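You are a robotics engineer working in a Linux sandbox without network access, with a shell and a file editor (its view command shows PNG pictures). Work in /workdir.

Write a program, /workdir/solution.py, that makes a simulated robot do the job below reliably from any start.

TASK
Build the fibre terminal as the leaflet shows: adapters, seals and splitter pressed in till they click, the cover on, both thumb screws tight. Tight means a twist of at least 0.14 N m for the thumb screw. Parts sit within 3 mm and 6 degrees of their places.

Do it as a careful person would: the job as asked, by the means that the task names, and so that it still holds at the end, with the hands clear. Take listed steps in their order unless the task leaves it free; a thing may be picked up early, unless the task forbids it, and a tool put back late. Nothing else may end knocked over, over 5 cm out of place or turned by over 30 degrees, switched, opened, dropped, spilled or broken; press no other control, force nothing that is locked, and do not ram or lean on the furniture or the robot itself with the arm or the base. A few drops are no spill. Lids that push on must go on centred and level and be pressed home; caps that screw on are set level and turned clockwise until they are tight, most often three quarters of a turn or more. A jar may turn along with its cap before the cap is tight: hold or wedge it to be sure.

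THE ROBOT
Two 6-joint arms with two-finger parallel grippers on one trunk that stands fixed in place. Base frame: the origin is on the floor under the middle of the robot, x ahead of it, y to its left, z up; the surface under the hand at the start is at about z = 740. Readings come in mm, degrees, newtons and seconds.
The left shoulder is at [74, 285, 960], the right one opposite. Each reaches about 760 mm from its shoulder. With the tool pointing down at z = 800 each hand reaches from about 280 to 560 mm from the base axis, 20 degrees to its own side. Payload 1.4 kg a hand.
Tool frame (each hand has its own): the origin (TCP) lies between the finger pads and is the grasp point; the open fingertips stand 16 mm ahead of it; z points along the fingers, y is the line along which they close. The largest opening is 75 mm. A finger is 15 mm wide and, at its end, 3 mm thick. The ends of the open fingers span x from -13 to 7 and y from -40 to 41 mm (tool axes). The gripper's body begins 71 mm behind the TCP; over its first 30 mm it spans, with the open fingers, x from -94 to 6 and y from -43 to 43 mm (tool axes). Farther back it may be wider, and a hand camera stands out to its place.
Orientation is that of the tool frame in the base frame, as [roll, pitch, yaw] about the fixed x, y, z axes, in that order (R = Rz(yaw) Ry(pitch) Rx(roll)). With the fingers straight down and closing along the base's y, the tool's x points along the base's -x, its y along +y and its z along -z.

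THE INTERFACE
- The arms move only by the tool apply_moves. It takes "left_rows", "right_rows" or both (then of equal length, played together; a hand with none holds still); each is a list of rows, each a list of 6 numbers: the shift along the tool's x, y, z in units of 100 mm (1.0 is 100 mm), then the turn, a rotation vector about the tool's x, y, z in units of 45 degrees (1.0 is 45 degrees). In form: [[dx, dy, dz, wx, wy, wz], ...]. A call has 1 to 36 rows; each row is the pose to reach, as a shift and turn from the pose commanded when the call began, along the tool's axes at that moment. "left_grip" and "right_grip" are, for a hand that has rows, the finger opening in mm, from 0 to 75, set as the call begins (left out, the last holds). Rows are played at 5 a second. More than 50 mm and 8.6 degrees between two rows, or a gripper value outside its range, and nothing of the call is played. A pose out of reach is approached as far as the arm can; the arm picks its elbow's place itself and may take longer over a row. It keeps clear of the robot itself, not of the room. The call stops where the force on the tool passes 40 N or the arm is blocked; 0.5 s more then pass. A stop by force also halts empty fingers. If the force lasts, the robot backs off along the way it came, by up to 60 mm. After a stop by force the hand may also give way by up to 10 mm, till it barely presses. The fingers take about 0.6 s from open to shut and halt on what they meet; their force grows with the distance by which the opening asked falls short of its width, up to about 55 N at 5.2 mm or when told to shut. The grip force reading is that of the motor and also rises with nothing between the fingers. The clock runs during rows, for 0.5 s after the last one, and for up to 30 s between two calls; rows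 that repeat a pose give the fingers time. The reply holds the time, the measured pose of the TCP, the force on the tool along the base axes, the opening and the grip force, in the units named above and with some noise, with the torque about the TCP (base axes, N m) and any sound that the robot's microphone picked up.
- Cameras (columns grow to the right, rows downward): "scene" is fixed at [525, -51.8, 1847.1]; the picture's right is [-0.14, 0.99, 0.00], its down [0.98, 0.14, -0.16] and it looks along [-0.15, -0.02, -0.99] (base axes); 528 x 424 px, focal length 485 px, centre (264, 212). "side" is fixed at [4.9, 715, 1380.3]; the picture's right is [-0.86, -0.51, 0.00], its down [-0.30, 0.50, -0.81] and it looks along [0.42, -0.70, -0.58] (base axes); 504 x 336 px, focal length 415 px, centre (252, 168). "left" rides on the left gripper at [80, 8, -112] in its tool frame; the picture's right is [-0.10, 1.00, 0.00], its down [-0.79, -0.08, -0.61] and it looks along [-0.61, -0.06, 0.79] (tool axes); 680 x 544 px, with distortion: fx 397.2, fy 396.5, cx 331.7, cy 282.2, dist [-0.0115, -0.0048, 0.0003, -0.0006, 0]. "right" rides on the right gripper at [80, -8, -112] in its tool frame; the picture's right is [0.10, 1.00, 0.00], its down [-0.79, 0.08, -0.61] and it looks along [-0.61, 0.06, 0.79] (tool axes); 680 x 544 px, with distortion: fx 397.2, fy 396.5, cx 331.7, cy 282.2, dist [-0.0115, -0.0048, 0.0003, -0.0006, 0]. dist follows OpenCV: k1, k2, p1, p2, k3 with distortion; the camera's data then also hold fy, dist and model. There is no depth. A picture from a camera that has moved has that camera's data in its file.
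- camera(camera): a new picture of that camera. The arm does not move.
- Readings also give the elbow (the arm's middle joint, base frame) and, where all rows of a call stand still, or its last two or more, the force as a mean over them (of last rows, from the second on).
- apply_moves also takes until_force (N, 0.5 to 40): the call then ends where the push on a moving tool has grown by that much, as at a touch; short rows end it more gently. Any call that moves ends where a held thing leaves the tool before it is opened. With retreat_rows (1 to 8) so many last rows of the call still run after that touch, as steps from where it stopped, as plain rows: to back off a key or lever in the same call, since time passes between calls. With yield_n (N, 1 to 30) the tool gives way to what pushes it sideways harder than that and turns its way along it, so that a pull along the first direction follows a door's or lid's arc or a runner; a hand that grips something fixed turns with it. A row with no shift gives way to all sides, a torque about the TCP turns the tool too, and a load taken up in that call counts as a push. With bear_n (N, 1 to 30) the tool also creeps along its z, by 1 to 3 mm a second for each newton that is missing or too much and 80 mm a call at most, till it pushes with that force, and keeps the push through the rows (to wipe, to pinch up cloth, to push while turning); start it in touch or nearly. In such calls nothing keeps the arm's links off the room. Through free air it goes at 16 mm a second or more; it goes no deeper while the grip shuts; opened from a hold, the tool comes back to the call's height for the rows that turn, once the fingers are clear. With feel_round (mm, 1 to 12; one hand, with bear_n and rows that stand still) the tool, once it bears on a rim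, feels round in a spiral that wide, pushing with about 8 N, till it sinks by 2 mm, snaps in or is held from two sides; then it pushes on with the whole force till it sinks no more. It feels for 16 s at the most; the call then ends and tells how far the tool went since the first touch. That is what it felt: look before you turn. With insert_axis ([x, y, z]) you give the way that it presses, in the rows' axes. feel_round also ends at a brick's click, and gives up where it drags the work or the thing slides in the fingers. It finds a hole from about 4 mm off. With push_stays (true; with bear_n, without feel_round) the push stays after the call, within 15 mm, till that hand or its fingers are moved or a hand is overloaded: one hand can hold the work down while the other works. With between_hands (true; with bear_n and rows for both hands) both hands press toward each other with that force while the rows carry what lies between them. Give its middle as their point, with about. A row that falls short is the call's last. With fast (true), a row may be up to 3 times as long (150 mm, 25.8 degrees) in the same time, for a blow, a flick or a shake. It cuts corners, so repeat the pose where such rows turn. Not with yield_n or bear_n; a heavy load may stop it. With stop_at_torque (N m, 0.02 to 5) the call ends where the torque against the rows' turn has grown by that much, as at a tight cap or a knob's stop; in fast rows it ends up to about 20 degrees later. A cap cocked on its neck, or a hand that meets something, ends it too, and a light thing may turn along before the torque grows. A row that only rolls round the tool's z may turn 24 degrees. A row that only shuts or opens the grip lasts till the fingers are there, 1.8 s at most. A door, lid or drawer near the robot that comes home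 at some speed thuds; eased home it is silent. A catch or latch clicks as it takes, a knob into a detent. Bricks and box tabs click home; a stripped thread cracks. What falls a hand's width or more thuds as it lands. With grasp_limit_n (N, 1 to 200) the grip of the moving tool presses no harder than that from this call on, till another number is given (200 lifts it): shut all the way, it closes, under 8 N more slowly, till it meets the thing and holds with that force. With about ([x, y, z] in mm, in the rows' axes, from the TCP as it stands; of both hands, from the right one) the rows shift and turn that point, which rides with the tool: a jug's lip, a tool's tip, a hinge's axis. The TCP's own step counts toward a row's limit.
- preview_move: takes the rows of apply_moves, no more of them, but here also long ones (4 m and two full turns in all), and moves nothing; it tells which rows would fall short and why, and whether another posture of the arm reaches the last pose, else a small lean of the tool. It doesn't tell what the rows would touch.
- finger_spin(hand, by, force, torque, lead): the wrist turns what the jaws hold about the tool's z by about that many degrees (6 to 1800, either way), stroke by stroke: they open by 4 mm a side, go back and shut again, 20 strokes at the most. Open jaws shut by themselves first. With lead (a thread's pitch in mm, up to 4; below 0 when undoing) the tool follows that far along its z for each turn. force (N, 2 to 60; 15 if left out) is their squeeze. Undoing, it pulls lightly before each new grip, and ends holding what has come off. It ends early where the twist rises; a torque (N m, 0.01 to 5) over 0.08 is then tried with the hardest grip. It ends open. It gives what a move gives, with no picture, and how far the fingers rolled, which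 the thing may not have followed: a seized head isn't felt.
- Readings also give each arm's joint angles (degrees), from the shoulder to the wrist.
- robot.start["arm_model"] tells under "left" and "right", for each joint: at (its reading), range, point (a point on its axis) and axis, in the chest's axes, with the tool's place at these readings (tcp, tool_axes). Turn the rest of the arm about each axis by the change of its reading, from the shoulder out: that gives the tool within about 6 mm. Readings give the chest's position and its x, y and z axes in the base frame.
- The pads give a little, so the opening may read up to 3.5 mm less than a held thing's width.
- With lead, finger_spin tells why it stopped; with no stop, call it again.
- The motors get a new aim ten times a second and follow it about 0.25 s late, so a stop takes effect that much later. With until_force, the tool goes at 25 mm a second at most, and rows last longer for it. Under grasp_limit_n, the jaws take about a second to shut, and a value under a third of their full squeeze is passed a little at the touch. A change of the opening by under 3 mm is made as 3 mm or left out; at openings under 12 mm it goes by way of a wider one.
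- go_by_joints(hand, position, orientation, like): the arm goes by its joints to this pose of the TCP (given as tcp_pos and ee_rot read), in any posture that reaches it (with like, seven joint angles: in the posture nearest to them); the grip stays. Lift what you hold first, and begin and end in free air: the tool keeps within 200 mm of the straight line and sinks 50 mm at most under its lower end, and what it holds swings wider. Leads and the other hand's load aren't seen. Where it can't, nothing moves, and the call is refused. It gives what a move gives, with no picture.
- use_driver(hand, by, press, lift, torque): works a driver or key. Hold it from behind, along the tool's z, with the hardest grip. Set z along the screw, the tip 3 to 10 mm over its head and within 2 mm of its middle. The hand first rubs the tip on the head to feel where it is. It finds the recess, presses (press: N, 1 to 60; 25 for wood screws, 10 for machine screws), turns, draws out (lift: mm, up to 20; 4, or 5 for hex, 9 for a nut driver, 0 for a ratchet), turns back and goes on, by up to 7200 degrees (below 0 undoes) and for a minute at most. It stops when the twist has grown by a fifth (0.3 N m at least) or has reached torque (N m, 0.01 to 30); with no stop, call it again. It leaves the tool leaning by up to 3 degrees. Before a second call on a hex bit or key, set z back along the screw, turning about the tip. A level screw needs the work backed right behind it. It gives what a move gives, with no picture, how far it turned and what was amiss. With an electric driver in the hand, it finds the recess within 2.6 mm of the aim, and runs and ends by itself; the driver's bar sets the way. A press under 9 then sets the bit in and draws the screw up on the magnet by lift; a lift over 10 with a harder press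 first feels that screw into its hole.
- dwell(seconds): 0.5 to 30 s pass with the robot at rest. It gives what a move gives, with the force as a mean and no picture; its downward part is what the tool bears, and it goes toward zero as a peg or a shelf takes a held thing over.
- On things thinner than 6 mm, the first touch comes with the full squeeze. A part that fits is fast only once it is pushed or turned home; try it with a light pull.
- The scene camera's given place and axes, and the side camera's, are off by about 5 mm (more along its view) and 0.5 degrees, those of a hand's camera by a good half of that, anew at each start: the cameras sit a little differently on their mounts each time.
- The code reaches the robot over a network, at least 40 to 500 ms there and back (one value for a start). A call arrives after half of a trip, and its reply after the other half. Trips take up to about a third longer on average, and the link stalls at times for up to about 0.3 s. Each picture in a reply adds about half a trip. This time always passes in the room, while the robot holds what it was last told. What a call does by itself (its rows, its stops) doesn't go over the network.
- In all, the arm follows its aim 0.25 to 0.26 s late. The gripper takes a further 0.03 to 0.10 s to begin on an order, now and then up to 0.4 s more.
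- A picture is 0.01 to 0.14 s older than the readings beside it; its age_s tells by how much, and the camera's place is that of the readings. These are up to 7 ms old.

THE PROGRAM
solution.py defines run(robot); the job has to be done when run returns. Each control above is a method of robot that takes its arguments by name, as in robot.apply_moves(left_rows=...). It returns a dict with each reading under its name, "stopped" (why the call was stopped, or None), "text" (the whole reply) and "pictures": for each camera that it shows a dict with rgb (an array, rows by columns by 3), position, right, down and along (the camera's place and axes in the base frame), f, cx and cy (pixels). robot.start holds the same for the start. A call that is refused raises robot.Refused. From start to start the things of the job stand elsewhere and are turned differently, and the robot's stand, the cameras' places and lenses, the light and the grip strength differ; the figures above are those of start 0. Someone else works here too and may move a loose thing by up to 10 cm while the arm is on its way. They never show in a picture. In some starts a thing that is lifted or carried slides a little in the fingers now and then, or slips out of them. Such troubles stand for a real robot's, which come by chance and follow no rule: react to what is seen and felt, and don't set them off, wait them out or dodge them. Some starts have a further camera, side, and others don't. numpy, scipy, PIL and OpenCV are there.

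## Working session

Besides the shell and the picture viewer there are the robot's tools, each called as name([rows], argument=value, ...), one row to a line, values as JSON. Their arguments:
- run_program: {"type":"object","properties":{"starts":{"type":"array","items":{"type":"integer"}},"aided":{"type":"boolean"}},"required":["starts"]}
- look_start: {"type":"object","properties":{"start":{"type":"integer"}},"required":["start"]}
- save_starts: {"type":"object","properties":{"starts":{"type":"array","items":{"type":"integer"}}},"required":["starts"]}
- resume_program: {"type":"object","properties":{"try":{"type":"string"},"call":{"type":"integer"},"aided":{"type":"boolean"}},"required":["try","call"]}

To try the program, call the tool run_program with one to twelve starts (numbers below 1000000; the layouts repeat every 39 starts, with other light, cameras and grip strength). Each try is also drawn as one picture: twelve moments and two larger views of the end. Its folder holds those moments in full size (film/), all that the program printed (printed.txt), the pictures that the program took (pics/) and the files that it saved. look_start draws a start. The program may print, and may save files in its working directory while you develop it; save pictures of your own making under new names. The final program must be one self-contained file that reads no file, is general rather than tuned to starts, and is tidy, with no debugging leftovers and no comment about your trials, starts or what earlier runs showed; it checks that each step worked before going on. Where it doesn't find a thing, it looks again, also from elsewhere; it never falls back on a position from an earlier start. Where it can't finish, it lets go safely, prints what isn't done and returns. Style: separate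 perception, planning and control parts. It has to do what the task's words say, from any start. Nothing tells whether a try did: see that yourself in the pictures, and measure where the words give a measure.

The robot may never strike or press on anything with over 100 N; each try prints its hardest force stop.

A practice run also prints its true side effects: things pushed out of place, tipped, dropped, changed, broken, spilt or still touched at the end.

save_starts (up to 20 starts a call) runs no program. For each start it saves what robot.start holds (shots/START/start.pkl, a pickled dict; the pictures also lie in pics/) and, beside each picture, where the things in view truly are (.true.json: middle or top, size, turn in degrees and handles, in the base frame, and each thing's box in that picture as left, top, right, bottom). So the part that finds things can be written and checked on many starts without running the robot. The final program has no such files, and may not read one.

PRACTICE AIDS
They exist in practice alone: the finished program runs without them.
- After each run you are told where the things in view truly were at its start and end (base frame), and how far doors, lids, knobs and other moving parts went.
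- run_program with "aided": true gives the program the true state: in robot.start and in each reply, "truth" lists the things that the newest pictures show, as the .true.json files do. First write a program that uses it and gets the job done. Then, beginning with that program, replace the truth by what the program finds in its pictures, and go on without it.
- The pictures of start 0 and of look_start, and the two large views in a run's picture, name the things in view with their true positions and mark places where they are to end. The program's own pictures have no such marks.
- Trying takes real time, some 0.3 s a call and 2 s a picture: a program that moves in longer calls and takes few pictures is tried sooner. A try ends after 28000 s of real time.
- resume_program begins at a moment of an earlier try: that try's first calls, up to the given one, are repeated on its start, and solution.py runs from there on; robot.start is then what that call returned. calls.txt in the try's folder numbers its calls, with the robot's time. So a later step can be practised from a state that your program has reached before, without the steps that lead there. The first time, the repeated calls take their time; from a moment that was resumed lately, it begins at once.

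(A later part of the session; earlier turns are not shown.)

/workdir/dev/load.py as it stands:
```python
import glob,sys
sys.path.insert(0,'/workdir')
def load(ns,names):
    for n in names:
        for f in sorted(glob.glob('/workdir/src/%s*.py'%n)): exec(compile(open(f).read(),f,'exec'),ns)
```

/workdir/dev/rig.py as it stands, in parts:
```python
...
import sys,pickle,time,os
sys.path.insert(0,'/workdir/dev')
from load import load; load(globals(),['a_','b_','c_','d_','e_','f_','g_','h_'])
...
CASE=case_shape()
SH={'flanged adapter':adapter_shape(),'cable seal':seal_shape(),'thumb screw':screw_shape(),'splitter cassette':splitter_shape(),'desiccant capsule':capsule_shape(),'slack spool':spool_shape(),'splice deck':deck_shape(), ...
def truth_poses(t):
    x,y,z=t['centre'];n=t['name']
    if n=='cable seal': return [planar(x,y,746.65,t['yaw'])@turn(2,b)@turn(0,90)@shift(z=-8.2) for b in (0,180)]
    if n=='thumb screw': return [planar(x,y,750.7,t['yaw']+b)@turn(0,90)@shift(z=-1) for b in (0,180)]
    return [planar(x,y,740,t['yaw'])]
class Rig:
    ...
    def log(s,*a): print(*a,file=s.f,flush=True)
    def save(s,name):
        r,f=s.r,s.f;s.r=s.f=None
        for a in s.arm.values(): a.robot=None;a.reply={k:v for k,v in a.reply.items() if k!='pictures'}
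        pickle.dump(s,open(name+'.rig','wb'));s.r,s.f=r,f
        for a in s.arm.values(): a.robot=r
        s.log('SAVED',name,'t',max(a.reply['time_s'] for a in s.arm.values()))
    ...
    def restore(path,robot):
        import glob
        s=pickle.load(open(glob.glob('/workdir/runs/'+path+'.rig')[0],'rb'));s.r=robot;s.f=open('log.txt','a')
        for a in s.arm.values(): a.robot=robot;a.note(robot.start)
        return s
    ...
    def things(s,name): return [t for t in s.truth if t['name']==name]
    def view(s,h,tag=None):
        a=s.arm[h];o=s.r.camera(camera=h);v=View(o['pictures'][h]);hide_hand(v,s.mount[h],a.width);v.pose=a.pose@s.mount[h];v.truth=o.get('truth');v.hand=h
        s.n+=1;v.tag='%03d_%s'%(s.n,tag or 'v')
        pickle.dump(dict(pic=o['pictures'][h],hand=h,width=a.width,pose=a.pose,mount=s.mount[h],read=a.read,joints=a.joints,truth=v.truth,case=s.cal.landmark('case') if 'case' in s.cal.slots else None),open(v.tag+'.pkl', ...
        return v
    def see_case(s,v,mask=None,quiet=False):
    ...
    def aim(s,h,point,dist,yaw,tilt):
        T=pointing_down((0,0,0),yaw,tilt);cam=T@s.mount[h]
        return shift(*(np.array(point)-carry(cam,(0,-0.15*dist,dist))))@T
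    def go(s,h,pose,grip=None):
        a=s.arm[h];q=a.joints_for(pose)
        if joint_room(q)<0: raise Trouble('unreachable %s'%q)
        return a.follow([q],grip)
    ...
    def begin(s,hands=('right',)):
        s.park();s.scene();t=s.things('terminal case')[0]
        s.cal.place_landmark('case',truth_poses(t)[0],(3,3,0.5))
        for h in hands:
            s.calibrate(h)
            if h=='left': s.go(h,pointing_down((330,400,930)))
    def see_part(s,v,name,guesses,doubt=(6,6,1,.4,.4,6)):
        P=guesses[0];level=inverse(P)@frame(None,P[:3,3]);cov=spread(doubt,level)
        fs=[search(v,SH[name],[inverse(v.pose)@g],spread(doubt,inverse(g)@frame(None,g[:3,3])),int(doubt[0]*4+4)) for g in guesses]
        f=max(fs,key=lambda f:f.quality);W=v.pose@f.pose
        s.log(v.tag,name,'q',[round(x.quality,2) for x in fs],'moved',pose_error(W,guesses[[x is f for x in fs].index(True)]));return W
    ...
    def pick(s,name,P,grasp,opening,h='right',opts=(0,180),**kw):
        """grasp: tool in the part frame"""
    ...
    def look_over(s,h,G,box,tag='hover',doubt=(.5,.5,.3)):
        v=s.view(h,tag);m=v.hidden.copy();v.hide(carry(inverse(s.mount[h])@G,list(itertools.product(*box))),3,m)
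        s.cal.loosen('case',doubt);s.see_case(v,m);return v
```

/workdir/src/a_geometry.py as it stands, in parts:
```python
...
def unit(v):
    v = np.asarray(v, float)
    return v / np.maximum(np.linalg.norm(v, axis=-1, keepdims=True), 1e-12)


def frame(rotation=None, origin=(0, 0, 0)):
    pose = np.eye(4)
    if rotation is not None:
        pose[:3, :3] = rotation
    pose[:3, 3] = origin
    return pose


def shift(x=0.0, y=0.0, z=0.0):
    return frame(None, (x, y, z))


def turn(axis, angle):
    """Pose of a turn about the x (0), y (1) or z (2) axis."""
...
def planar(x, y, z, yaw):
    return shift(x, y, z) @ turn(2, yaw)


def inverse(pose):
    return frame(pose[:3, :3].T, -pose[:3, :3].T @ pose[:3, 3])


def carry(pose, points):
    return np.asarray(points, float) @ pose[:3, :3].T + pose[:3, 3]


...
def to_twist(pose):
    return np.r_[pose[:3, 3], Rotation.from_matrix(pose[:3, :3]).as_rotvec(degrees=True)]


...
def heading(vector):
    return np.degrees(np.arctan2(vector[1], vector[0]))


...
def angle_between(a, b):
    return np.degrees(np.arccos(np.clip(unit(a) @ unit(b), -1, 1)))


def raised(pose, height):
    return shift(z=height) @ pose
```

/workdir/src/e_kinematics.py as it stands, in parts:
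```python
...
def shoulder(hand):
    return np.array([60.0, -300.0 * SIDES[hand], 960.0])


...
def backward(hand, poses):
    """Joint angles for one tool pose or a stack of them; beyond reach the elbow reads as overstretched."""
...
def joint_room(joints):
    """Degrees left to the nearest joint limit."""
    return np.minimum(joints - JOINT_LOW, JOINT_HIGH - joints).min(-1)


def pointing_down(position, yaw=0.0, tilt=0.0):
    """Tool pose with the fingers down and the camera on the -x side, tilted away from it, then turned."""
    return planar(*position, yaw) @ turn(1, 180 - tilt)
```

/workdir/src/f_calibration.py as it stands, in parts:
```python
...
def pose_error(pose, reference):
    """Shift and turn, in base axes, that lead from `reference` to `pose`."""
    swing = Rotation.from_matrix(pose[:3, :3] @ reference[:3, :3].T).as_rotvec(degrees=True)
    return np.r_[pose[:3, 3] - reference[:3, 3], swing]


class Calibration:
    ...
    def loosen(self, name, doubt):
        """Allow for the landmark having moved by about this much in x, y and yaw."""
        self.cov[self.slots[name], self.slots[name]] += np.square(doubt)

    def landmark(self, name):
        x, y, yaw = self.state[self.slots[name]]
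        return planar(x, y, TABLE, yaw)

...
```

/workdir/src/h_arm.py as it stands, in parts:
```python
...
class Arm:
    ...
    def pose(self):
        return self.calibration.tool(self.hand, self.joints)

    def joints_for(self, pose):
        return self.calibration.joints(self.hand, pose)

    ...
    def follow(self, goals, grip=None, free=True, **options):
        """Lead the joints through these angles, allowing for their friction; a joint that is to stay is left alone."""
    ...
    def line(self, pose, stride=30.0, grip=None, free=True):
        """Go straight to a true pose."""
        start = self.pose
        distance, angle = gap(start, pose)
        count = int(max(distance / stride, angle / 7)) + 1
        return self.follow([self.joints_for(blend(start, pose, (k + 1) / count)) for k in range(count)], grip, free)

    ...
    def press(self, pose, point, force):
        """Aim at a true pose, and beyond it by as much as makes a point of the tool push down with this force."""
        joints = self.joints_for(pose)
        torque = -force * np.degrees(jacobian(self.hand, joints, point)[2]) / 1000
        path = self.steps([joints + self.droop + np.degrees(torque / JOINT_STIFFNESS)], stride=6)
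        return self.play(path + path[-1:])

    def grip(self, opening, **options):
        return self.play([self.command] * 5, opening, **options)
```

View /workdir/tmp/a.png

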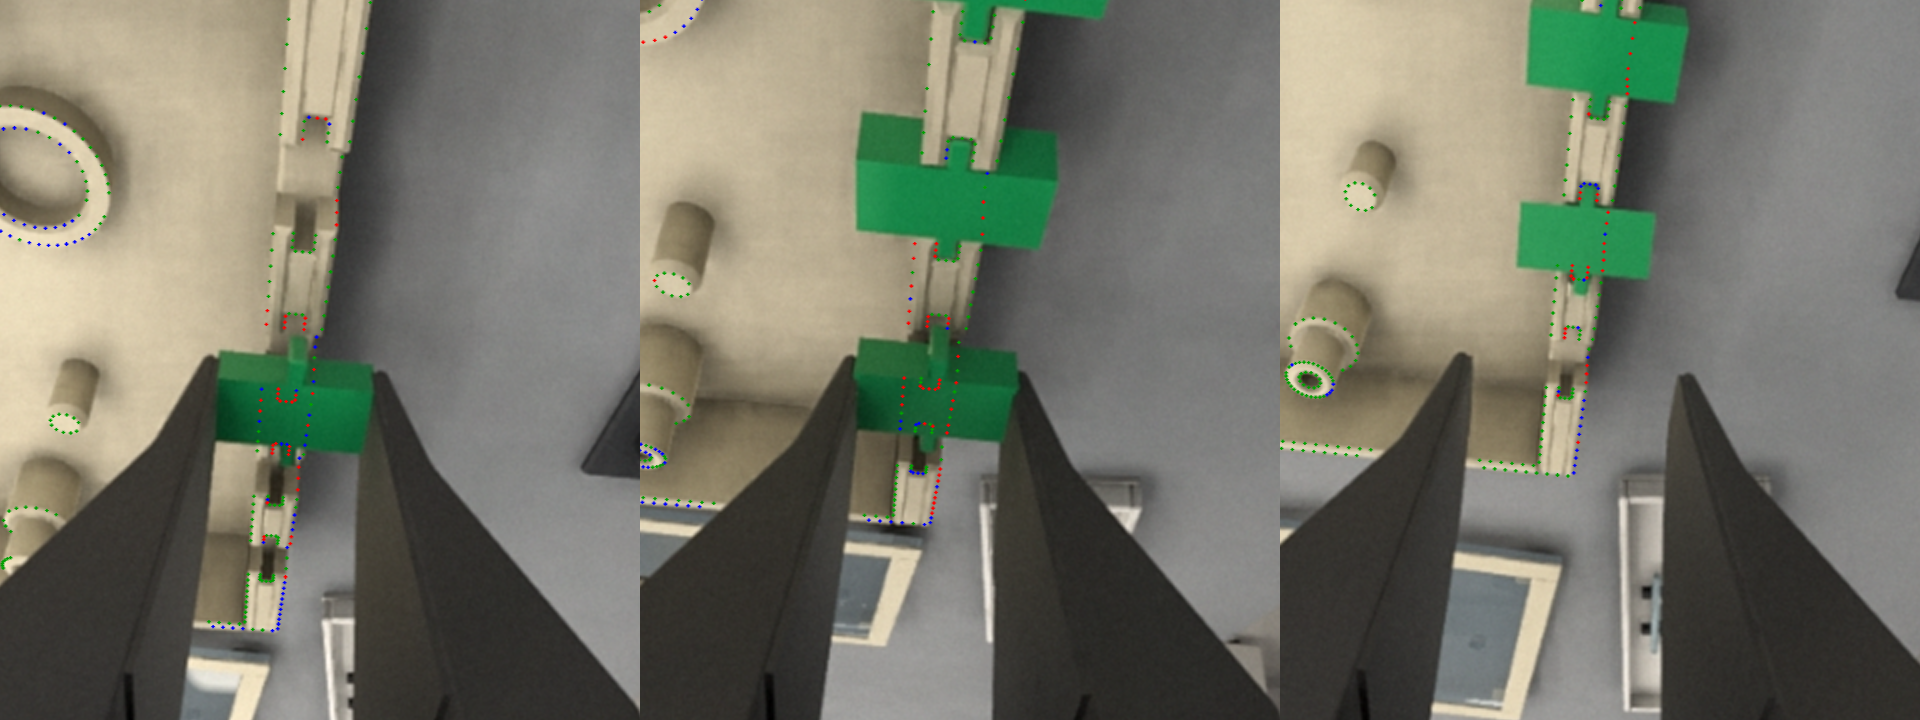

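```bash
cd /workdir && cat >> dev/rig.py <<'EOF'
    def room(s,h,T,up=50): return min(joint_room(backward(h,T)),joint_room(backward(h,raised(T,up))))
    def choose(s,h,P,grasps,goals):
        best=max(((min(s.room(h,P@gr,80),s.room(h,Q@gr),15)-0.03*angle_between((Q@gr)[:3,2],-Z),i,j) for i,gr in enumerate(grasps) for j,Q in enumerate(goals)))
        s.log('choose',best);return grasps[best[1]],best[2]
    def put(s,h,G,Q,opening):
        a=s.arm[h];T=Q@inverse(G);s.go(h,raised(a.pose,max(0,830-a.pose[2,3])));s.go(h,raised(T,50));a.line(raised(T,10),15);a.line(raised(T,-1.5),5,free=False)
        s.log('put',pose_error(a.pose@G,Q));a.grip(opening);a.line(raised(a.pose,50),10)
    def insert(s,h,G,seat,mouth,box,lead=0,half=0,tol=(.3,.3),forces=(0,4,8,12,16,20,25),opening=40,sink=5):
        a=s.arm[h];M=lambda:s.cal.landmark('case')@seat@shift(z=mouth);sd=np.sign(G[0,0]) if lead else 1;pt=carry(G,(sd*half,0,0));x0=half-2 if lead else 0
        def tool(x,y,z,th): return M()@shift(sd*x,y,z)@turn(1,sd*th)@shift(-sd*half)@inverse(G)
        def tip(): return carry(inverse(M())@a.pose,pt)*[sd,1,1]
        s.go(h,tool(x0,0,45,lead));a.line(tool(x0,0,12,lead),12);s.look_over(h,G,box,doubt=(3,3,2))
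        for k in range(6):
            a.line(tool(x0,0,3,lead),8);s.look_over(h,G,box);a.tries=0
            miss=a.aim(pt,M()@shift(sd*x0),tol);R=[tip()];a.dip(pt,R[0][2]+sink);R.append(tip());s.log('TAP',k,a.tries,miss,*R,a.force)
            if R[-1][2]<-2: break
            if k==0: s.view(h,'stuck')
            a.line(raised(a.pose,8),8)
        else: s.log('not sunk');a.line(tool(x0,0,-3,lead),3,free=False)
        y=R[-1][1]
        if lead:
            a.follow([a.joints_for(tool(x0+5*u,y,-5,lead)) for u in (.33,.67,1)],free=False);s.log('slid',tip())
            a.follow([a.joints_for(tool(x0+5,y,-5,lead*(1-u))) for u in np.linspace(0,1,6)[1:]],free=False);s.log('upright',tip())
        x,y,z=tip()
        a.line(tool(x,y,-mouth,0),4,free=False)
        for F in forces:
            a.press(tool(x,y,-mouth,0),G[:3,3],F);s.log('press',F,tip()+[0,0,mouth],a.force,a.reply.get('heard'))
            if 'heard' in a.reply and F>3: break
        a.press(tool(x,y,-mouth,0),G[:3,3],0);s.log('rest',tip()+[0,0,mouth]);a.grip(opening);a.line(raised(a.pose,50),10);v=s.view(h,'after');s.cal.loosen('case',(3,3,2));s.see_case(v);return v
EOF
tail -1 runs/019_start1/calls.txt
cat > solution.py <<'EOF'
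import sys,traceback; sys.path.insert(0,'/workdir/dev')
from rig import *
def run(robot):
    g=Rig.restore('019_start1/adapters',robot);h='right';a=g.arm[h];C=lambda:g.cal.landmark('case')
    def simple(N,grip_z,yaws,seats,opening,mouth,box,P=None,limit=200,**kw):
        P=truth_poses(g.things(N)[0])[0] if P is None else P
        gr,j=g.choose(h,P,[shift(z=grip_z)@pointing_down((0,0,0),o,tl)@shift(z=-16) for o in yaws for tl in (0,10,20,30)],[C()@q for q in seats])
        G=g.pick(N,P,gr,opening+8,opts=(0,),grasp_limit_n=limit)
        v=g.insert(h,G,seats[j],mouth,box,opening=opening,**kw)
        W=g.see_part(v,N,[C()@seats[j]],(1,1,2,2,2,2));g.log('SEAT',N,to_twist(inverse(C())@W))
    def seal(k,x):
        N='cable seal';t=g.things(N)[k];Ps=truth_poses(t);Ps+=[p@shift(z=8.2)@turn(0,180)@shift(z=-8.2) for p in Ps[:0]]
        g.go(h,pointing_down((t['centre'][0],t['centre'][1],830),0),45);v=g.view(h,'seal')
        P=g.see_part(v,N,[p@shift(z=8.2)@turn(1,b)@shift(z=-8.2) for p in [planar(*t['centre'][:2],746.65,t['yaw']+90)@turn(0,90)@shift(z=-8.2)] for b in (0,180)])
        up=np.sign(P[2,1]);grs=[]
        for al,o in ((47,0),(42,180)):
            d=-(np.cos(np.radians(al))*up*Y+np.sin(np.radians(al))*Z);yy=X*up*(1 if o==0 else -1)
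            grs.append(frame(np.column_stack([np.cross(yy,d),yy,d]),np.array([0,0,8.2])+d*(1.5-16)))
        goals=[planar(400,-260,740,y) for y in range(0,360,15)]
        gr,j=g.choose(h,P,grs,goals);g.log('pick tool',to_twist(P@gr),backward(h,P@gr),'place',backward(h,goals[j]@gr))
        G=g.pick(N,P,gr,36,opts=(0,),grasp_limit_n=20);g.put(h,G,goals[j],32)
        simple(N,4,(0,180),[shift(x,68.5,20.4)@turn(2,o) for o in (0,180)],22,16.6,((-11,11),(-7,7),(0,16.5)),P=goals[j])
    steps=[lambda:seal(0,60),
      lambda:simple('desiccant capsule',9.5,range(0,360,20),[shift(34,-14,4)@turn(2,o) for o in range(0,360,30)],28,8,((-10,10),(-10,10),(0,18)),limit=15,forces=(0,3,6)),
      lambda:simple('slack spool',3,range(0,360,20),[shift(-24,-14,4)@turn(2,o) for o in range(0,360,30)],52,18,((-22,22),(-22,22),(0,18)),limit=15,forces=(0,3,6)),
      lambda:simple('splitter cassette',8,(0,180),[shift(0,36,4)@turn(2,o) for o in (0,180)],30,7,((-35,35),(-11,11),(0,15.5)),lead=4,half=35,tol=(1,.15))]
    for i,f in enumerate(steps):
        try: f()
        except Exception: g.log(traceback.format_exc()[-300:])
        g.save('s%d'%i)
EOF
```

```text
133 205.4 s camera
```

resume_program(try="019_start1", call=133)

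```text
start 1: the program ran to its end; ended at 457 s after 166 calls; force stops 0; side effects: none; picture: runs/020_start1/film.png
truly, at the start (base frame, mm): terminal case middle [454.0, -74.0, 758.0], turned -88.0 degrees; slack spool middle [399.0, -366.0, 749.0], turned 135.0 degrees; desiccant capsule middle [323.0, -431.0, 749.0], turned -50.0 degrees; splice deck middle [362.0, 172.0, 746.0], turned 43.0 degrees; terminal cover middle [549.0, 207.0, 757.0], turned -102.0 degrees; flanged adapter middle [440.0, -283.0, 745.0], turned 54.0 degrees; flanged adapter middle [504.0, -331.0, 745.0], turned -126.0 degrees; flanged adapter middle [606.0, -321.0, 745.0], turned -39.0 degrees; flanged adapter middle [522.0, -402.0, 745.0], turned 74.0 degrees; cable seal middle [387.0, -203.0, 746.0], turned -16.0 degrees; cable seal middle [344.0, -156.0, 746.0], turned 16.0 degrees; splitter cassette middle [583.0, -228.0, 748.0], turned 61.0 degrees; thumb screw middle [362.0, -271.0, 750.0], turned -122.0 degrees; thumb screw middle [618.0, -134.0, 750.0], turned 90.0 degrees; screw holder middle [330.0, -40.0, 749.0], turned -90.0 degrees
truly, at the end (base frame, mm):
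```

```bash
cd /workdir; grep -vE 'case q|settle|^lifted' runs/020_start1/log.txt | sed 's/{"right joints.*//; s/cmd-q.*//' | cut -c1-170
```

```text
027_seal cable seal q [0.6, 0.69] moved [-1.73 -2.54 -0.75  0.02 -0.04  1.02]
choose (np.float64(1.6580465333404653), 1, 23)
pick tool [ 375.85 -203.17  756.66   18.02  136.99   -6.89] [ 26.02  23.42 146.9  -24.56 116.04  32.87] place [ 27.4   71.61  67.96  77.26 123.28 -36.23]
028_part cable seal q [0.55] moved [ 3.46  4.8   0.44  0.09 -0.03 -2.2 ]
029_part cable seal q [0.58] moved [-0.72  0.3  -1.7  -0.09  0.06 -0.28]
closed t 228.1 F [-5.9 -1.1  7.9] T [-0.06, 0.02, 0.01] w 16.2 17.5 
 G [ -4.93  -0.41  21.33 -98.88  98.82 -43.95]
030_held held cable seal q 0.59 n 69 moved(tool) [-4.21 -0.8  -1.    0.1  -7.34  0.23] sd [0.19 0.19 0.49 0.7  0.47 0.4 ]
                                                 ~~~~^^^^^^^^^^^^^^^^
  File "/workdir/dev/rig.py", line 60, in go
    if joint_room(q)<0: raise Trouble('unreachable %s'%q)
                        ^^^^^^^^^^^^^^^^^^^^^^^^^^^^^^^^^
rig.Trouble: unreachable [ 29.25  70.85  63.02  90.67 126.17 -37.12]

SAVED s0 t 231.6
choose (np.float64(15.0), 68, 8)
031_part desiccant capsule q [0.9] moved [ 1.6  -4.73 -0.03 -0.1   0.06 -0.04]
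032_part desiccant capsule q [0.88] moved [-0.04 -0.27  0.4  -0.11  0.04 -0.  ]
closed t 247.9 F [-0.3 -0.6 -0.9] T [0.0, 0.02, 0.02] w 18.9 15.0 
 G [ -1.38   1.01  23.29  31.06 177.13  -0.28]
033_held held desiccant capsule q 0.79 n 59 moved(tool) [-0.26  0.26  0.24 -0.09 -0.74 -0.01] sd [0.22 0.12 0.39 0.39 0.48 0.5 ]
TAP 0 1 [0.01 0.1 ] [-0.16 -0.22  0.73] [ 0.5   1.01 -2.9 ] [1.3 0.9 1.1]
press 0 [1.16 0.15 2.2 ] [-1.2 -0.1 -0.3] None
press 3 [2.17 0.45 0.46] [0.2 1.2 4. ] None
press 6 [ 2.54  0.56 -0.01] [0.6 0.8 5.6] None
rest [1.77 0.39 0.7 ]
036_after desiccant capsule q [0.7] moved [-0.97  0.93 -2.03  0.77  1.35 -0.02]
SEAT desiccant capsule [  33.04  -14.94    1.97   -1.66   -0.9  -120.02]
SAVED s1 t 276.1
choose (np.float64(15.0), 64, 9)
037_part slack spool q [0.33] moved [-8.29  0.98  0.13 -0.    0.    0.01]
038_part slack spool q [0.31] moved [ 1.9   2.76  0.59 -0.03  0.02  0.  ]
closed t 293.6 F [0.  0.7 1.2] T [0.03, 0.0, 0.01] w 0.0 0.1 
 G [ -0.7   -1.14  17.3   61.43 169.1    0.48]
039_held held slack spool q 0.26 n 94 moved(tool) [-0.19  0.38 -0.09  0.02  0.77 -0.01] sd [0.37 0.31 0.46 1.06 1.21 0.5 ]
TAP 0 6 [-0.14  0.  ] [-0.39 -0.19  0.72] [ 0.58  0.42 -1.71] [-1.9 -0.9  1.4]
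TAP 1 9 [0.27 0.12] [-1.05 -0.91  3.87] [-0.2   0.09 -1.63] [-0.7 -0.4  1. ]
TAP 2 2 [ 0.14 -0.06] [-1.27 -1.16  4.13] [ 0.34  0.23 -1.84] [-1.1 -0.3  2.3]
TAP 3 7 [-0.15 -0.03] [-1.07 -0.74  2.66] [ 0.2   0.07 -1.35] [-0.3  0.4  2.1]
TAP 4 4 [0.26 0.18] [-0.66 -0.54  2.68] [-0.48  0.15 -1.35] [0.6 0.9 0.7]
TAP 5 7 [-0.16 -0.  ] [-0.99 -0.65  2.4 ] [ 1.24  0.97 -1.8 ] [2.8 2.9 2.7]
not sunk
press 0 [-0.6   0.57 15.54] [-0.3  0.4  5.4] None
press 3 [-0.31  0.53 14.92] [-3.8 -2.   9.4] None
press 6 [ 0.3   0.5  14.42] [-2.9 -1.2 11.6] None
rest [-0.16  0.55 15.34]
048_after slack spool q [0.19] moved [ 0.47  1.29  0.95 -0.9   0.54 -0.  ]
SEAT slack spool [-25.28 -13.49   4.95   0.25  -1.14 -90.  ]
SAVED s2 t 394.5
choose (np.float64(14.4), 2, 1)
049_part splitter cassette q [0.92] moved [-0.39  0.93  0.93 -0.03  0.07  0.07]
050_part splitter cassette q [0.9] moved [ 0.71 -0.67  1.24  0.05  0.05 -0.03]
closed t 407.9 F [-2.5  0.5  0.6] T [0.0, -0.02, -0.01] w 21.1 57.1 
 G [   1.33    0.29   23.21    0.12 -159.94    0.18]
051_held held splitter cassette q 0.81 n 118 moved(tool) [ 0.69 -0.07  0.79  0.07  0.51  0.09] sd [0.34 0.13 0.27 0.4  0.29 0.16]
TAP 0 11 [-0.75  0.14] [33.9   0.48 -0.82] [33.88  0.2  -2.65] [-1.2 -1.   0.9]
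slid [35.74 -0.64 -4.41]
upright [35.8  -0.39 -3.9 ]
press 0 [35.36 -0.72  2.82] [1.7 0.9 0.5] None
press 4 [36.01 -0.21  1.96] [2.7 0.8 4.5] None
press 8 [36.29  0.31  1.07] [1.  0.9 8.8] None
press 12 [36.85  1.46  0.41] [-1.8 -0.9 10.9] None
press 16 [37.11  1.75 -1.42] [ 4.3  2.2 15.9] snap
rest [35.48 -0.47  1.73]
054_after splitter cassette q [0.9] moved [ 0.13 -0.41  1.96 -0.19 -0.64  0.04]
SEAT splitter cassette [   0.41   36.11    5.96    0.33    1.   -179.95]
SAVED s3 t 455.7
```

```bash
cd /workdir
cat > solution.py <<'EOF'
import sys,traceback; sys.path.insert(0,'/workdir/dev')
from rig import *
def run(robot):
    st=int(os.getcwd().split('start')[-1].split('_')[0]);h='right' if st==1 else 'left'
    g=Rig(robot);g.begin((h,));a=g.arm[h];C=lambda:g.cal.landmark('case')
    def fresh(N,k=0):
        t=g.things(N)[k];g.go(h,raised(a.pose,max(0,850-a.pose[2,3])));g.go(h,g.aim(h,t['centre'],260,heading(np.array(t['centre'])-shoulder(h)),10),45);v=g.view(h,'fresh')
        return min([u for u in v.truth if u['name']==N],key=lambda u:np.linalg.norm(np.array(u['centre'])-t['centre'])),v
    def simple(N,grip_z,yaws,seats,opening,mouth,box,P=None,limit=200,**kw):
        P=truth_poses(fresh(N)[0])[0] if P is None else P
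        gr,j=g.choose(h,P,[shift(z=grip_z)@pointing_down((0,0,0),o,tl)@shift(z=-16) for o in yaws for tl in (0,10,20,30)],[C()@q for q in seats])
        G=g.pick(N,P,gr,opening+8,opts=(0,),grasp_limit_n=limit)
        v=g.insert(h,G,seats[j],mouth,box,opening=opening,**kw)
        W=g.see_part(v,N,[C()@seats[j]],(1,1,2,2,2,2));g.log('SEAT',N,to_twist(inverse(C())@W));return W
    def seal(k,x):
        N='cable seal';t,v=fresh(N,k);P=g.see_part(v,N,truth_poses(t))
        up=np.sign(P[2,1]);grs=[]
        for al,o in ((47,0),(42,180)):
            d=-(np.cos(np.radians(al))*up*Y+np.sin(np.radians(al))*Z);yy=X*up*(1 if o==0 else -1)
            grs.append(frame(np.column_stack([np.cross(yy,d),yy,d]),np.array([0,0,8.2])+d*(1.5-16)))
        goals=[planar(x_,-460,740,y) for y in range(0,360,15) for x_ in (400,460)]
        gr,j=g.choose(h,P,grs,goals);g.log('pick tool',to_twist(P@gr),backward(h,P@gr),'place',backward(h,goals[j]@gr))
        G=g.pick(N,P,gr,36,opts=(0,),grasp_limit_n=20);g.put(h,G,goals[j],32);g.view(h,'stood')
        simple(N,4,(0,180),[shift(x,68.5,20.4)@turn(2,o) for o in (0,180)],22,16.6,((-11,11),(-7,7),(0,16.5)),P=goals[j])
    def screw(k,x):
        N='thumb screw';t,v=fresh(N,k);P=g.see_part(v,N,truth_poses(t));n=P[2,:3].copy();n[2]=0;n=unit(n);grs=[]
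        for al,o in ((47,1),(47,-1),(42,1),(42,-1)):
            d=-(np.cos(np.radians(al))*n+np.sin(np.radians(al))*Z);yy=np.cross(n,Z)*o
            if ((P[:3,:3]@np.cross(yy,d))[2]<0)==(al==47): grs.append(frame(np.column_stack([np.cross(yy,d),yy,d]),np.array([0,0,10.2])+d*(4-16)))
        seats=[shift(x,0,40)@turn(2,y) for y in range(0,360,15)]
        gr,j=g.choose(h,P,grs,[C()@q for q in seats]);g.log('pick',backward(h,P@gr),'place',backward(h,C()@seats[j]@gr),'camera down' if (P@gr)[2,0]<0 else 'camera up')
        G=g.pick(N,P,gr,38,opts=(0,));pt=carry(G,(0,0,-14));M=C()@seats[j];T=M@shift(z=14)@inverse(G);tip=lambda:carry(inverse(M)@a.pose,pt)
        g.go(h,raised(a.pose,30));g.go(h,raised(T,50));a.line(raised(T,12),12);g.view(h,'hover');a.line(raised(T,4),8);g.log(a.aim(pt,M,(.3,.3)),tip());g.view(h,'aimed')
        a.dip(pt,tip()[2]+5);g.log('dip',tip(),a.force);a.line(raised(T,-14),4,free=False);g.log('down',tip(),a.force,a.reply.get('heard'));g.view(h,'down')
        a.grip(34);a.line(a.pose@shift(z=-40),10);g.view(h,'left');g.save('screw%d'%k)
    if st==1: steps=[lambda:seal(0,60),lambda:simple('slack spool',3,range(0,360,20),[shift(-24,-14,4)@turn(2,o) for o in range(0,360,30)],52,18,((-22,22),(-22,22),(0,18)),limit=15,forces=(0,3,6))]
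    else: steps=[lambda:simple('splice deck',2,(0,180),[shift(0,0,23.1)@turn(2,o) for o in (0,180)],60,14,((-82,82),(-26,26),(0,12)),limit=25,forces=(0,3,6)),
       lambda:simple('terminal cover',18,(0,180),[shift(0,0,28)@turn(2,o) for o in (0,180)],26,9,((-95,95),(-70,70),(0,12)),forces=(0,3,6,10)),lambda:screw(0,68)]
    for i,f in enumerate(steps):
        try: f()
        except Exception: g.log(traceback.format_exc()[-300:])
        g.save('s%d'%i)
EOF
```

```text
(no output)
```

run_program(starts=[1,12], aided=true)

```text
start 1: the program ran to its end; ended at 205 s after 126 calls; force stops 0; side effects: none; picture: runs/021_start1/film.png
truly, at the start (base frame, mm): terminal case middle [454.0, -74.0, 758.0], turned -88.0 degrees; slack spool middle [399.0, -366.0, 749.0], turned 135.0 degrees; desiccant capsule middle [323.0, -431.0, 749.0], turned -50.0 degrees; splice deck middle [362.0, 172.0, 746.0], turned 43.0 degrees; terminal cover middle [549.0, 207.0, 757.0], turned -102.0 degrees; flanged adapter middle [440.0, -283.0, 745.0], turned 54.0 degrees; flanged adapter middle [504.0, -331.0, 745.0], turned -126.0 degrees; flanged adapter middle [606.0, -321.0, 745.0], turned -39.0 degrees; flanged adapter middle [522.0, -402.0, 745.0], turned 74.0 degrees; cable seal middle [387.0, -203.0, 746.0], turned -16.0 degrees; cable seal middle [344.0, -156.0, 746.0], turned 16.0 degrees; splitter cassette middle [583.0, -228.0, 748.0], turned 61.0 degrees; thumb screw middle [362.0, -271.0, 750.0], turned -122.0 degrees; thumb screw middle [618.0, -134.0, 750.0], turned 90.0 degrees; screw holder middle [330.0, -40.0, 749.0], turned -90.0 degrees
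truly, at the end (base frame, mm): terminal case middle [454.0, -74.0, 758.0], turned -88.0 degrees; slack spool middle [440.0, -51.0, 753.0], turned 157.0 degrees; desiccant capsule middle [323.0, -431.0, 749.0], turned -50.0 degrees; splice deck middle [362.0, 172.0, 746.0], turned 43.0 degrees; terminal cover middle [549.0, 207.0, 757.0], turned -102.0 degrees; flanged adapter middle [442.0, -285.0, 745.0], turned 54.0 degrees; flanged adapter middle [504.0, -331.0, 745.0], turned -126.0 degrees; flanged adapter middle [606.0, -321.0, 745.0], turned -39.0 degrees; flanged adapter middle [522.0, -402.0, 745.0], turned 74.0 degrees; cable seal middle [297.0, -188.0, 746.0], turned -4.0 degrees; cable seal middle [344.0, -156.0, 746.0], turned 16.0 degrees; splitter cassette middle [583.0, -228.0, 748.0], turned 61.0 degrees; thumb screw middle [389.0, -271.0, 750.0], turned -124.0 degrees; thumb screw middle [618.0, -134.0, 750.0], turned 90.0 degrees; screw holder middle [330.0, -40.0, 749.0], turned -90.0 degrees; leaflet middle [769.0, -37.0, 873.0], turned -86.0 degrees

start 12: the program ran to its end; ended at 43 s after 30 calls; force stops 0; side effects: none; picture: runs/021_start12/film.png
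truly, at the start (base frame, mm): terminal case middle [425.0, 37.0, 758.0], turned -95.0 degrees; slack spool middle [566.0, -94.0, 749.0], turned 178.0 degrees; desiccant capsule middle [453.0, -148.0, 749.0], turned -147.0 degrees; splice deck middle [301.0, 242.0, 746.0], turned -90.0 degrees; terminal cover middle [476.0, 303.0, 757.0], turned 0.0 degrees; flanged adapter middle [492.0, -355.0, 745.0], turned 98.0 degrees; flanged adapter middle [252.0, -175.0, 745.0], turned -89.0 degrees; flanged adapter middle [300.0, -251.0, 745.0], turned 66.0 degrees; flanged adapter middle [355.0, -128.0, 745.0], turned -98.0 degrees; cable seal middle [340.0, -341.0, 746.0], turned -86.0 degrees; cable seal middle [371.0, -197.0, 746.0], turned -87.0 degrees; splitter cassette middle [423.0, -367.0, 748.0], turned 165.0 degrees; thumb screw middle [279.0, 102.0, 750.0], turned -55.0 degrees; thumb screw middle [240.0, 222.0, 750.0], turned -20.0 degrees; screw holder middle [280.0, 10.0, 749.0], turned -90.0 degrees
truly, at the end (base frame, mm): terminal case middle [425.0, 37.0, 758.0], turned -95.0 degrees; slack spool middle [566.0, -94.0, 749.0], turned 178.0 degrees; desiccant capsule middle [453.0, -148.0, 749.0], turned -147.0 degrees; splice deck middle [301.0, 242.0, 746.0], turned -90.0 degrees; terminal cover middle [476.0, 303.0, 757.0], turned 0.0 degrees; flanged adapter middle [492.0, -355.0, 745.0], turned 98.0 degrees; flanged adapter middle [252.0, -175.0, 745.0], turned -89.0 degrees; flanged adapter middle [300.0, -251.0, 745.0], turned 66.0 degrees; flanged adapter middle [355.0, -128.0, 745.0], turned -98.0 degrees; cable seal middle [340.0, -341.0, 746.0], turned -86.0 degrees; cable seal middle [371.0, -197.0, 746.0], turned -87.0 degrees; splitter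 cassette middle [423.0, -367.0, 748.0], turned 165.0 degrees; thumb screw middle [279.0, 102.0, 750.0], turned -55.0 degrees; thumb screw middle [240.0, 222.0, 750.0], turned -20.0 degrees; screw holder middle [280.0, 10.0, 749.0], turned -90.0 degrees
```

```bash
cd /workdir; grep -hvE 'cal case q|settle|^lifted' runs/021_start1/log.txt runs/021_start12/log.txt | sed 's/{"[a-z]* joints.*//; s/cmd-q.*//' | cut -c1-150
```

```text
008_fresh cable seal q [0.96, 0.8] moved [ 2.53  0.04 -1.13  0.18  0.11 -0.16]
choose (np.float64(13.71), 0, 47)
pick tool [ 386.58 -213.17  755.36 -114.88  -86.21  -49.99] [-11.73  44.26 130.92   0.21  43.03  96.51] place [ -9.64  51.46  86.11  47.41 132.77  97.
009_part cable seal q [0.95] moved [-0.21 -2.18  0.43 -0.03  0.1   0.24]
010_part cable seal q [0.93] moved [-0.69 -0.6   0.9   0.    0.14  0.06]
closed t 56.2 F [-5.6 -3.9 17.6] T [-1.1, 0.39, -0.11] w 4.2 21.7 
 G [ -15.16   -8.99   31.28 -103.92 -104.9    36.42]
011_held held cable seal q 0.93 n 38 moved(tool) [-7.35 -4.54 -1.48  1.54 -2.93  1.58] sd [0.09 0.53 0.19 0.77 0.39 0.41]
put [ 1.18 -2.13  7.48 -1.86  0.15  0.53]
choose (np.float64(14.967825490501184), 0, 0)
013_part cable seal q [0.34] moved [  4.33 -11.14   0.03  -0.04   0.02  -0.53]
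014_part cable seal q [0.44] moved [-0.59  0.73  0.04  0.03 -0.01 -0.08]
closed t 91.8 F [ 1.1 -0.7 -0.6] T [-0.02, 0.03, -0.03] w 0.0 44.3 
 G [  -0.17   -0.07   19.76    0.57 -179.85    0.33]
015_held held cable seal q 0.27 n 52 moved(tool) [ 1.67  1.11 -0.04 -0.33  0.55  0.21] sd [1.21 0.18 0.49 0.46 1.94 0.49]
016_hover case q 0.84 n 328 doubt 4.4 innov [ 0.07 -0.16  0.07  0.31  0.17 -0.05] case [452.94 -73.47 -87.8 ]
017_hover case q 0.82 n 310 doubt 0.9 innov [-0.02 -0.02  0.15  0.17 -0.    0.01] case [453.24 -73.6  -87.77]
TAP 0 10 [-0.02  0.29] [ 0.04  0.05 -0.64] [-0.77 -1.4  -4.3 ] [-2.  -0.7  3.4]
press 0 [ 0.24 -0.75 11.92] [2.6 0.3 6.1] None
press 4 [ 0.54 -0.74 11.25] [-1.6 -0.2  8.4] None
press 8 [ 0.98 -1.23 10.16] [ 0.6 -0.4 12.7] None
press 12 [ 1.1  -1.79  9.23] [-2.1 -0.1 16.7] None
press 16 [ 1.31 -1.94  8.21] [-6.4 -1.6 20.3] None
press 20 [ 1.47 -2.59  7.72] [-3.4 -1.4 24.5] None
press 25 [ 2.07 -4.51  5.06] [ 0.4 -0.6 28.3] None
rest [ 0.34 -0.39 11.64]
018_after case q 0.86 n 370 doubt 4.3 innov [ 0.08  0.01  0.33  0.08  0.04 -0.  ] case [453.35 -73.58 -87.86]
018_after cable seal q [0.64] moved [-0.15 -1.33  2.87  1.17  0.21 -0.96]
SEAT cable seal [61.32 68.3  23.27 -0.17  1.18 -0.96]
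SAVED s0 t 139.7
choose (np.float64(15.0), 64, 8)
020_part slack spool q [0.87] moved [ 1.81 -1.14  0.56  0.01 -0.02 -3.1 ]
021_part slack spool q [0.87] moved [ 0.58 -0.27 -0.1   0.04 -0.04 -0.  ]
closed t 164.8 F [-0.5  0.5 -0.8] T [0.03, 0.0, 0.01] w 41.3 11.7 
 G [   0.88    0.3    19.5   -61.67 -168.91    0.41]
022_held held slack spool q 0.91 n 100 moved(tool) [-0.48  0.06 -0.06 -0.1  -0.12  0.  ] sd [0.14 0.11 0.21 0.29 0.27 0.5 ]
023_hover case q 0.86 n 407 doubt 4.6 innov [-0.19 -0.31  0.27 -0.48 -0.08 -0.01] case [454.1  -73.58 -88.03]
024_hover case q 0.86 n 425 doubt 0.9 innov [-0.17 -0.12 -0.28 -0.15 -0.07 -0.01] case [454.28 -73.33 -88.05]
TAP 0 12 [0.35 0.04] [ 0.17 -0.38  1.03] [ 0.32  1.44 -9.02] [-7.8 -5.8  1.6]
press 0 [-0.18  0.72 -0.02] [-0.6  0.   0.4] None
press 3 [ 0.04  0.94 -0.29] [-3.5 -3.1  4.8] None
press 6 [ 0.83  0.95 -0.98] [-1.2 -0.6  6.4] None
rest [0.02 0.73 0.07]
025_after case q 0.89 n 496 doubt 4.3 innov [ 0.05  0.1   0.3  -0.16 -0.06  0.03] case [453.7  -73.25 -87.89]
025_after slack spool q [0.9] moved [ 0.09 -0.29  0.36  0.16  0.23  0.  ]
SEAT slack spool [ -23.71  -13.92    4.36   -0.31   -0.13 -120.  ]
SAVED s1 t 204.3
choose (np.float64(12.776090631162816), 0, 0)
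                                         ~~~~^^^^^^^^^^^^^^^^^^^^^^^^
  File "/workdir/dev/rig.py", line 60, in go
    if joint_room(q)<0: raise Trouble('unreachable %s'%q)
                        ^^^^^^^^^^^^^^^^^^^^^^^^^^^^^^^^^
rig.Trouble: unreachable [ 64.27  77.29   0.78 101.58  90.07 154.25]

SAVED s0 t 33.6
choose (np.float64(15.0), 0, 0)
                                   ~~~~^^^^^^^^^^^^^^^^^^^^^^^^
  File "/workdir/dev/rig.py", line 60, in go
    if joint_room(q)<0: raise Trouble('unreachable %s'%q)
                        ^^^^^^^^^^^^^^^^^^^^^^^^^^^^^^^^^
rig.Trouble: unreachable [  52.71   79.66 -114.96  216.23   90.07   52.69]

SAVED s1 t 38.0
010_fresh thumb screw q [0.84, 0.28] moved [ 0.86 -4.18 -0.28  0.11 -0.16  2.44]
choose (np.float64(13.56), 1, 14)
pick [ 73.04  46.34 117.59  33.68 128.99 -63.24] place [ 54.73  49.73  81.36  37.83 137.01  75.02] camera up
                                   ~~~~^^^^^^^^^^^^^^^^^^^^^^^^
  File "/workdir/dev/rig.py", line 60, in go
    if joint_room(q)<0: raise Trouble('unreachable %s'%q)
                        ^^^^^^^^^^^^^^^^^^^^^^^^^^^^^^^^^
rig.Trouble: unreachable [  73.18   24.14  135.52  -16.4   113.16 -151.95]

SAVED s2 t 43.0
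```

```bash
cd /workdir && sed -i "s/G=g.pick(N,P,gr,opening+8,opts=(0,)/G=g.pick(N,P,gr,opening+8,h,opts=(0,)/; s/G=g.pick(N,P,gr,38,opts=(0,))/G=g.pick(N,P,gr,38,h,opts=(0,))/; s/g=Rig(robot);g.begin((h,));/g=Rig.restore('021_start12\/s2',robot);/" solution.py && tail -3 runs/021_start12/calls.txt
```

```text
28 41.6 s apply_moves
29 41.8 s camera
30 43.0 s apply_moves
```

resume_program(try="021_start12", call=30, aided=true)

```text
start 12: the program ran to its end; ended at 175 s after 113 calls; force stops 0; side effects: none; picture: runs/022_start12/film.png
truly, at the start (base frame, mm): terminal case middle [425.0, 37.0, 758.0], turned -95.0 degrees; slack spool middle [566.0, -94.0, 749.0], turned 178.0 degrees; desiccant capsule middle [453.0, -148.0, 749.0], turned -147.0 degrees; splice deck middle [301.0, 242.0, 746.0], turned -90.0 degrees; terminal cover middle [476.0, 303.0, 757.0], turned 0.0 degrees; flanged adapter middle [492.0, -355.0, 745.0], turned 98.0 degrees; flanged adapter middle [252.0, -175.0, 745.0], turned -89.0 degrees; flanged adapter middle [300.0, -251.0, 745.0], turned 66.0 degrees; flanged adapter middle [355.0, -128.0, 745.0], turned -98.0 degrees; cable seal middle [340.0, -341.0, 746.0], turned -86.0 degrees; cable seal middle [371.0, -197.0, 746.0], turned -87.0 degrees; splitter cassette middle [423.0, -367.0, 748.0], turned 165.0 degrees; thumb screw middle [279.0, 102.0, 750.0], turned -55.0 degrees; thumb screw middle [240.0, 222.0, 750.0], turned -20.0 degrees; screw holder middle [280.0, 10.0, 749.0], turned -90.0 degrees
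truly, at the end (base frame, mm): terminal case middle [424.0, 37.0, 758.0], turned -95.0 degrees; slack spool middle [566.0, -94.0, 749.0], turned 178.0 degrees; desiccant capsule middle [453.0, -148.0, 749.0], turned -147.0 degrees; splice deck middle [424.0, 38.0, 769.0], turned -96.0 degrees; terminal cover middle [425.0, 37.0, 787.0], turned -95.0 degrees; flanged adapter middle [492.0, -355.0, 745.0], turned 98.0 degrees; flanged adapter middle [252.0, -175.0, 745.0], turned -89.0 degrees; flanged adapter middle [300.0, -251.0, 745.0], turned 66.0 degrees; flanged adapter middle [355.0, -128.0, 745.0], turned -98.0 degrees; cable seal middle [340.0, -341.0, 746.0], turned -86.0 degrees; cable seal middle [371.0, -197.0, 746.0], turned -87.0 degrees; splitter cassette middle [423.0, -367.0, 748.0], turned 165.0 degrees; thumb screw middle [279.0, 102.0, 750.0], turned -55.0 degrees; thumb screw middle [240.0, 222.0, 750.0], turned -20.0 degrees; screw holder middle [280.0, 10.0, 749.0], turned -90.0 degrees
```

```bash
cd /workdir && grep -hvE 'cal case q|settle|^lifted' runs/022_start12/log.txt | sed 's/{"[a-z]* joints.*//; s/cmd-q.*//' | cut -c1-150
```

```text
choose (np.float64(12.776090631162816), 0, 0)
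012_part splice deck q [0.94] moved [-0.81 -0.91  0.66 -0.01 -0.06  0.28]
013_part splice deck q [0.87] moved [ 0.22 -1.29  0.19 -0.06 -0.07 -0.12]
closed t 61.3 F [-0.5  0.3 -0.2] T [0.01, -0.02, 0.01] w 51.4 20.4 
 G [ -0.09   1.18  16.69   0.56 179.9   -0.3 ]
014_held held splice deck q 0.82 n 220 moved(tool) [ 0.33  0.19  0.   -0.06  0.04  0.02] sd [0.11 0.06 0.12 0.36 0.1  0.04]
015_hover case q 0.88 n 264 doubt 4.4 innov [ 0.13  0.14  0.29  0.22  0.07 -0.  ] case [424.01  36.02 -94.91]
016_hover case q 0.88 n 260 doubt 0.9 innov [-0.03  0.03  0.21  0.15 -0.   -0.01] case [424.38  36.36 -94.87]
TAP 0 3 [0.11 0.04] [0.19 0.15 0.33] [-0.88 -0.8  -3.65] [ 4.8 -4.2 -1.1]
press 0 [-0.53 -0.92  0.96] [-1.5  1.8 -1.2] None
press 3 [-0.52 -1.07 -0.09] [-0.5 -0.3  1.7] None
press 6 [ 0.1  -1.11 -0.54] [ 1.4 -2.5  6.1] None
rest [-0.5  -0.56  0.44]
017_after case q 0.66 n 551 doubt 4.3 innov [-0.04 -0.09  0.35  0.26 -0.06 -0.03] case [424.1   36.48 -94.88]
017_after splice deck q [0.88] moved [-0.35  0.4   0.32  0.07 -0.06 -0.19]
SEAT splice deck [-0.37 -0.39 23.42  0.05  0.07 -0.19]
SAVED s0 t 84.5
choose (np.float64(15.0), 0, 0)
019_part terminal cover q [0.77] moved [-2.55  2.35  1.33  0.12  0.08  0.29]
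020_part terminal cover q [0.72] moved [-0.21 -0.49  0.15  0.1  -0.05  0.02]
closed t 98.6 F [0.4 1.3 1.2] T [0.02, 0.07, -0.03] w 13.6 54.6 
 G [   0.14   -0.06   33.22    0.26 -179.98    0.04]
021_held held terminal cover q 0.74 n 201 moved(tool) [ 0.72  0.22  0.34 -0.32 -0.05  0.04] sd [0.18 0.05 0.08 0.12 0.09 0.05]
022_hover case LOST q 0.00
023_hover case LOST q 0.00
TAP 0 8 [ 0.09 -0.05] [-0.4  -0.75 -1.99] [-0.21 -0.43 -3.28] [ 0.6 -0.4 -1. ]
press 0 [-0.69 -0.55  3.39] [ 2.1 -1.4  0.9] None
press 3 [-0.8  -0.7   2.89] [ 1.6 -1.   2.8] None
press 6 [-0.4  -0.61  2.05] [-2.4  2.3  4.8] None
press 10 [-0.16 -0.73  1.49] [-5.   3.5  8.8] None
rest [-0.38  0.28  3.03]
024_after case LOST q 0.30
024_after terminal cover q [0.86] moved [ 0.28 -0.29  2.57  0.04  0.01  0.11]
SEAT terminal cover [ 0.26  0.31 30.57 -0.01  0.04  0.11]
SAVED s1 t 130.0
025_fresh thumb screw q [0.88, 0.3] moved [ 0.54 -4.54 -0.22  0.09 -0.13  1.97]
choose (np.float64(13.56), 1, 14)
pick [ 73.19  46.13 117.98  33.22 129.06 -63.65] place [ 54.75  49.63  81.56  37.76 137.02  75.05] camera up
026_part thumb screw q [0.78] moved [-2.08  1.12 -0.41 -0.16  0.21 -1.17]
027_part thumb screw q [0.77] moved [ 0.2  -0.57 -0.38 -0.15  0.2  -0.22]
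closed t 149.1 F [ 0.6 -0.1  0.4] T [-0.02, 0.01, 0.03] w 0.0 42.1 
 G [ -54.79    2.26   75.37  -73.71 -115.97   67.86]
028_held held thumb screw q 0.00 n 0 moved(tool) [-0. -0.  0. -0.  0. -0.] sd [1.69 0.93 3.19 1.79 0.62 0.95]
[71.63  9.66] [55.71 10.33 40.34]
dip [55.71 10.33 40.34] [0.3 2.1 0.6]
down [55.61 10.33 40.4 ] [-1.1  2.8  0.4] None
SAVED screw0 t 174.6
SAVED s2 t 174.6
```

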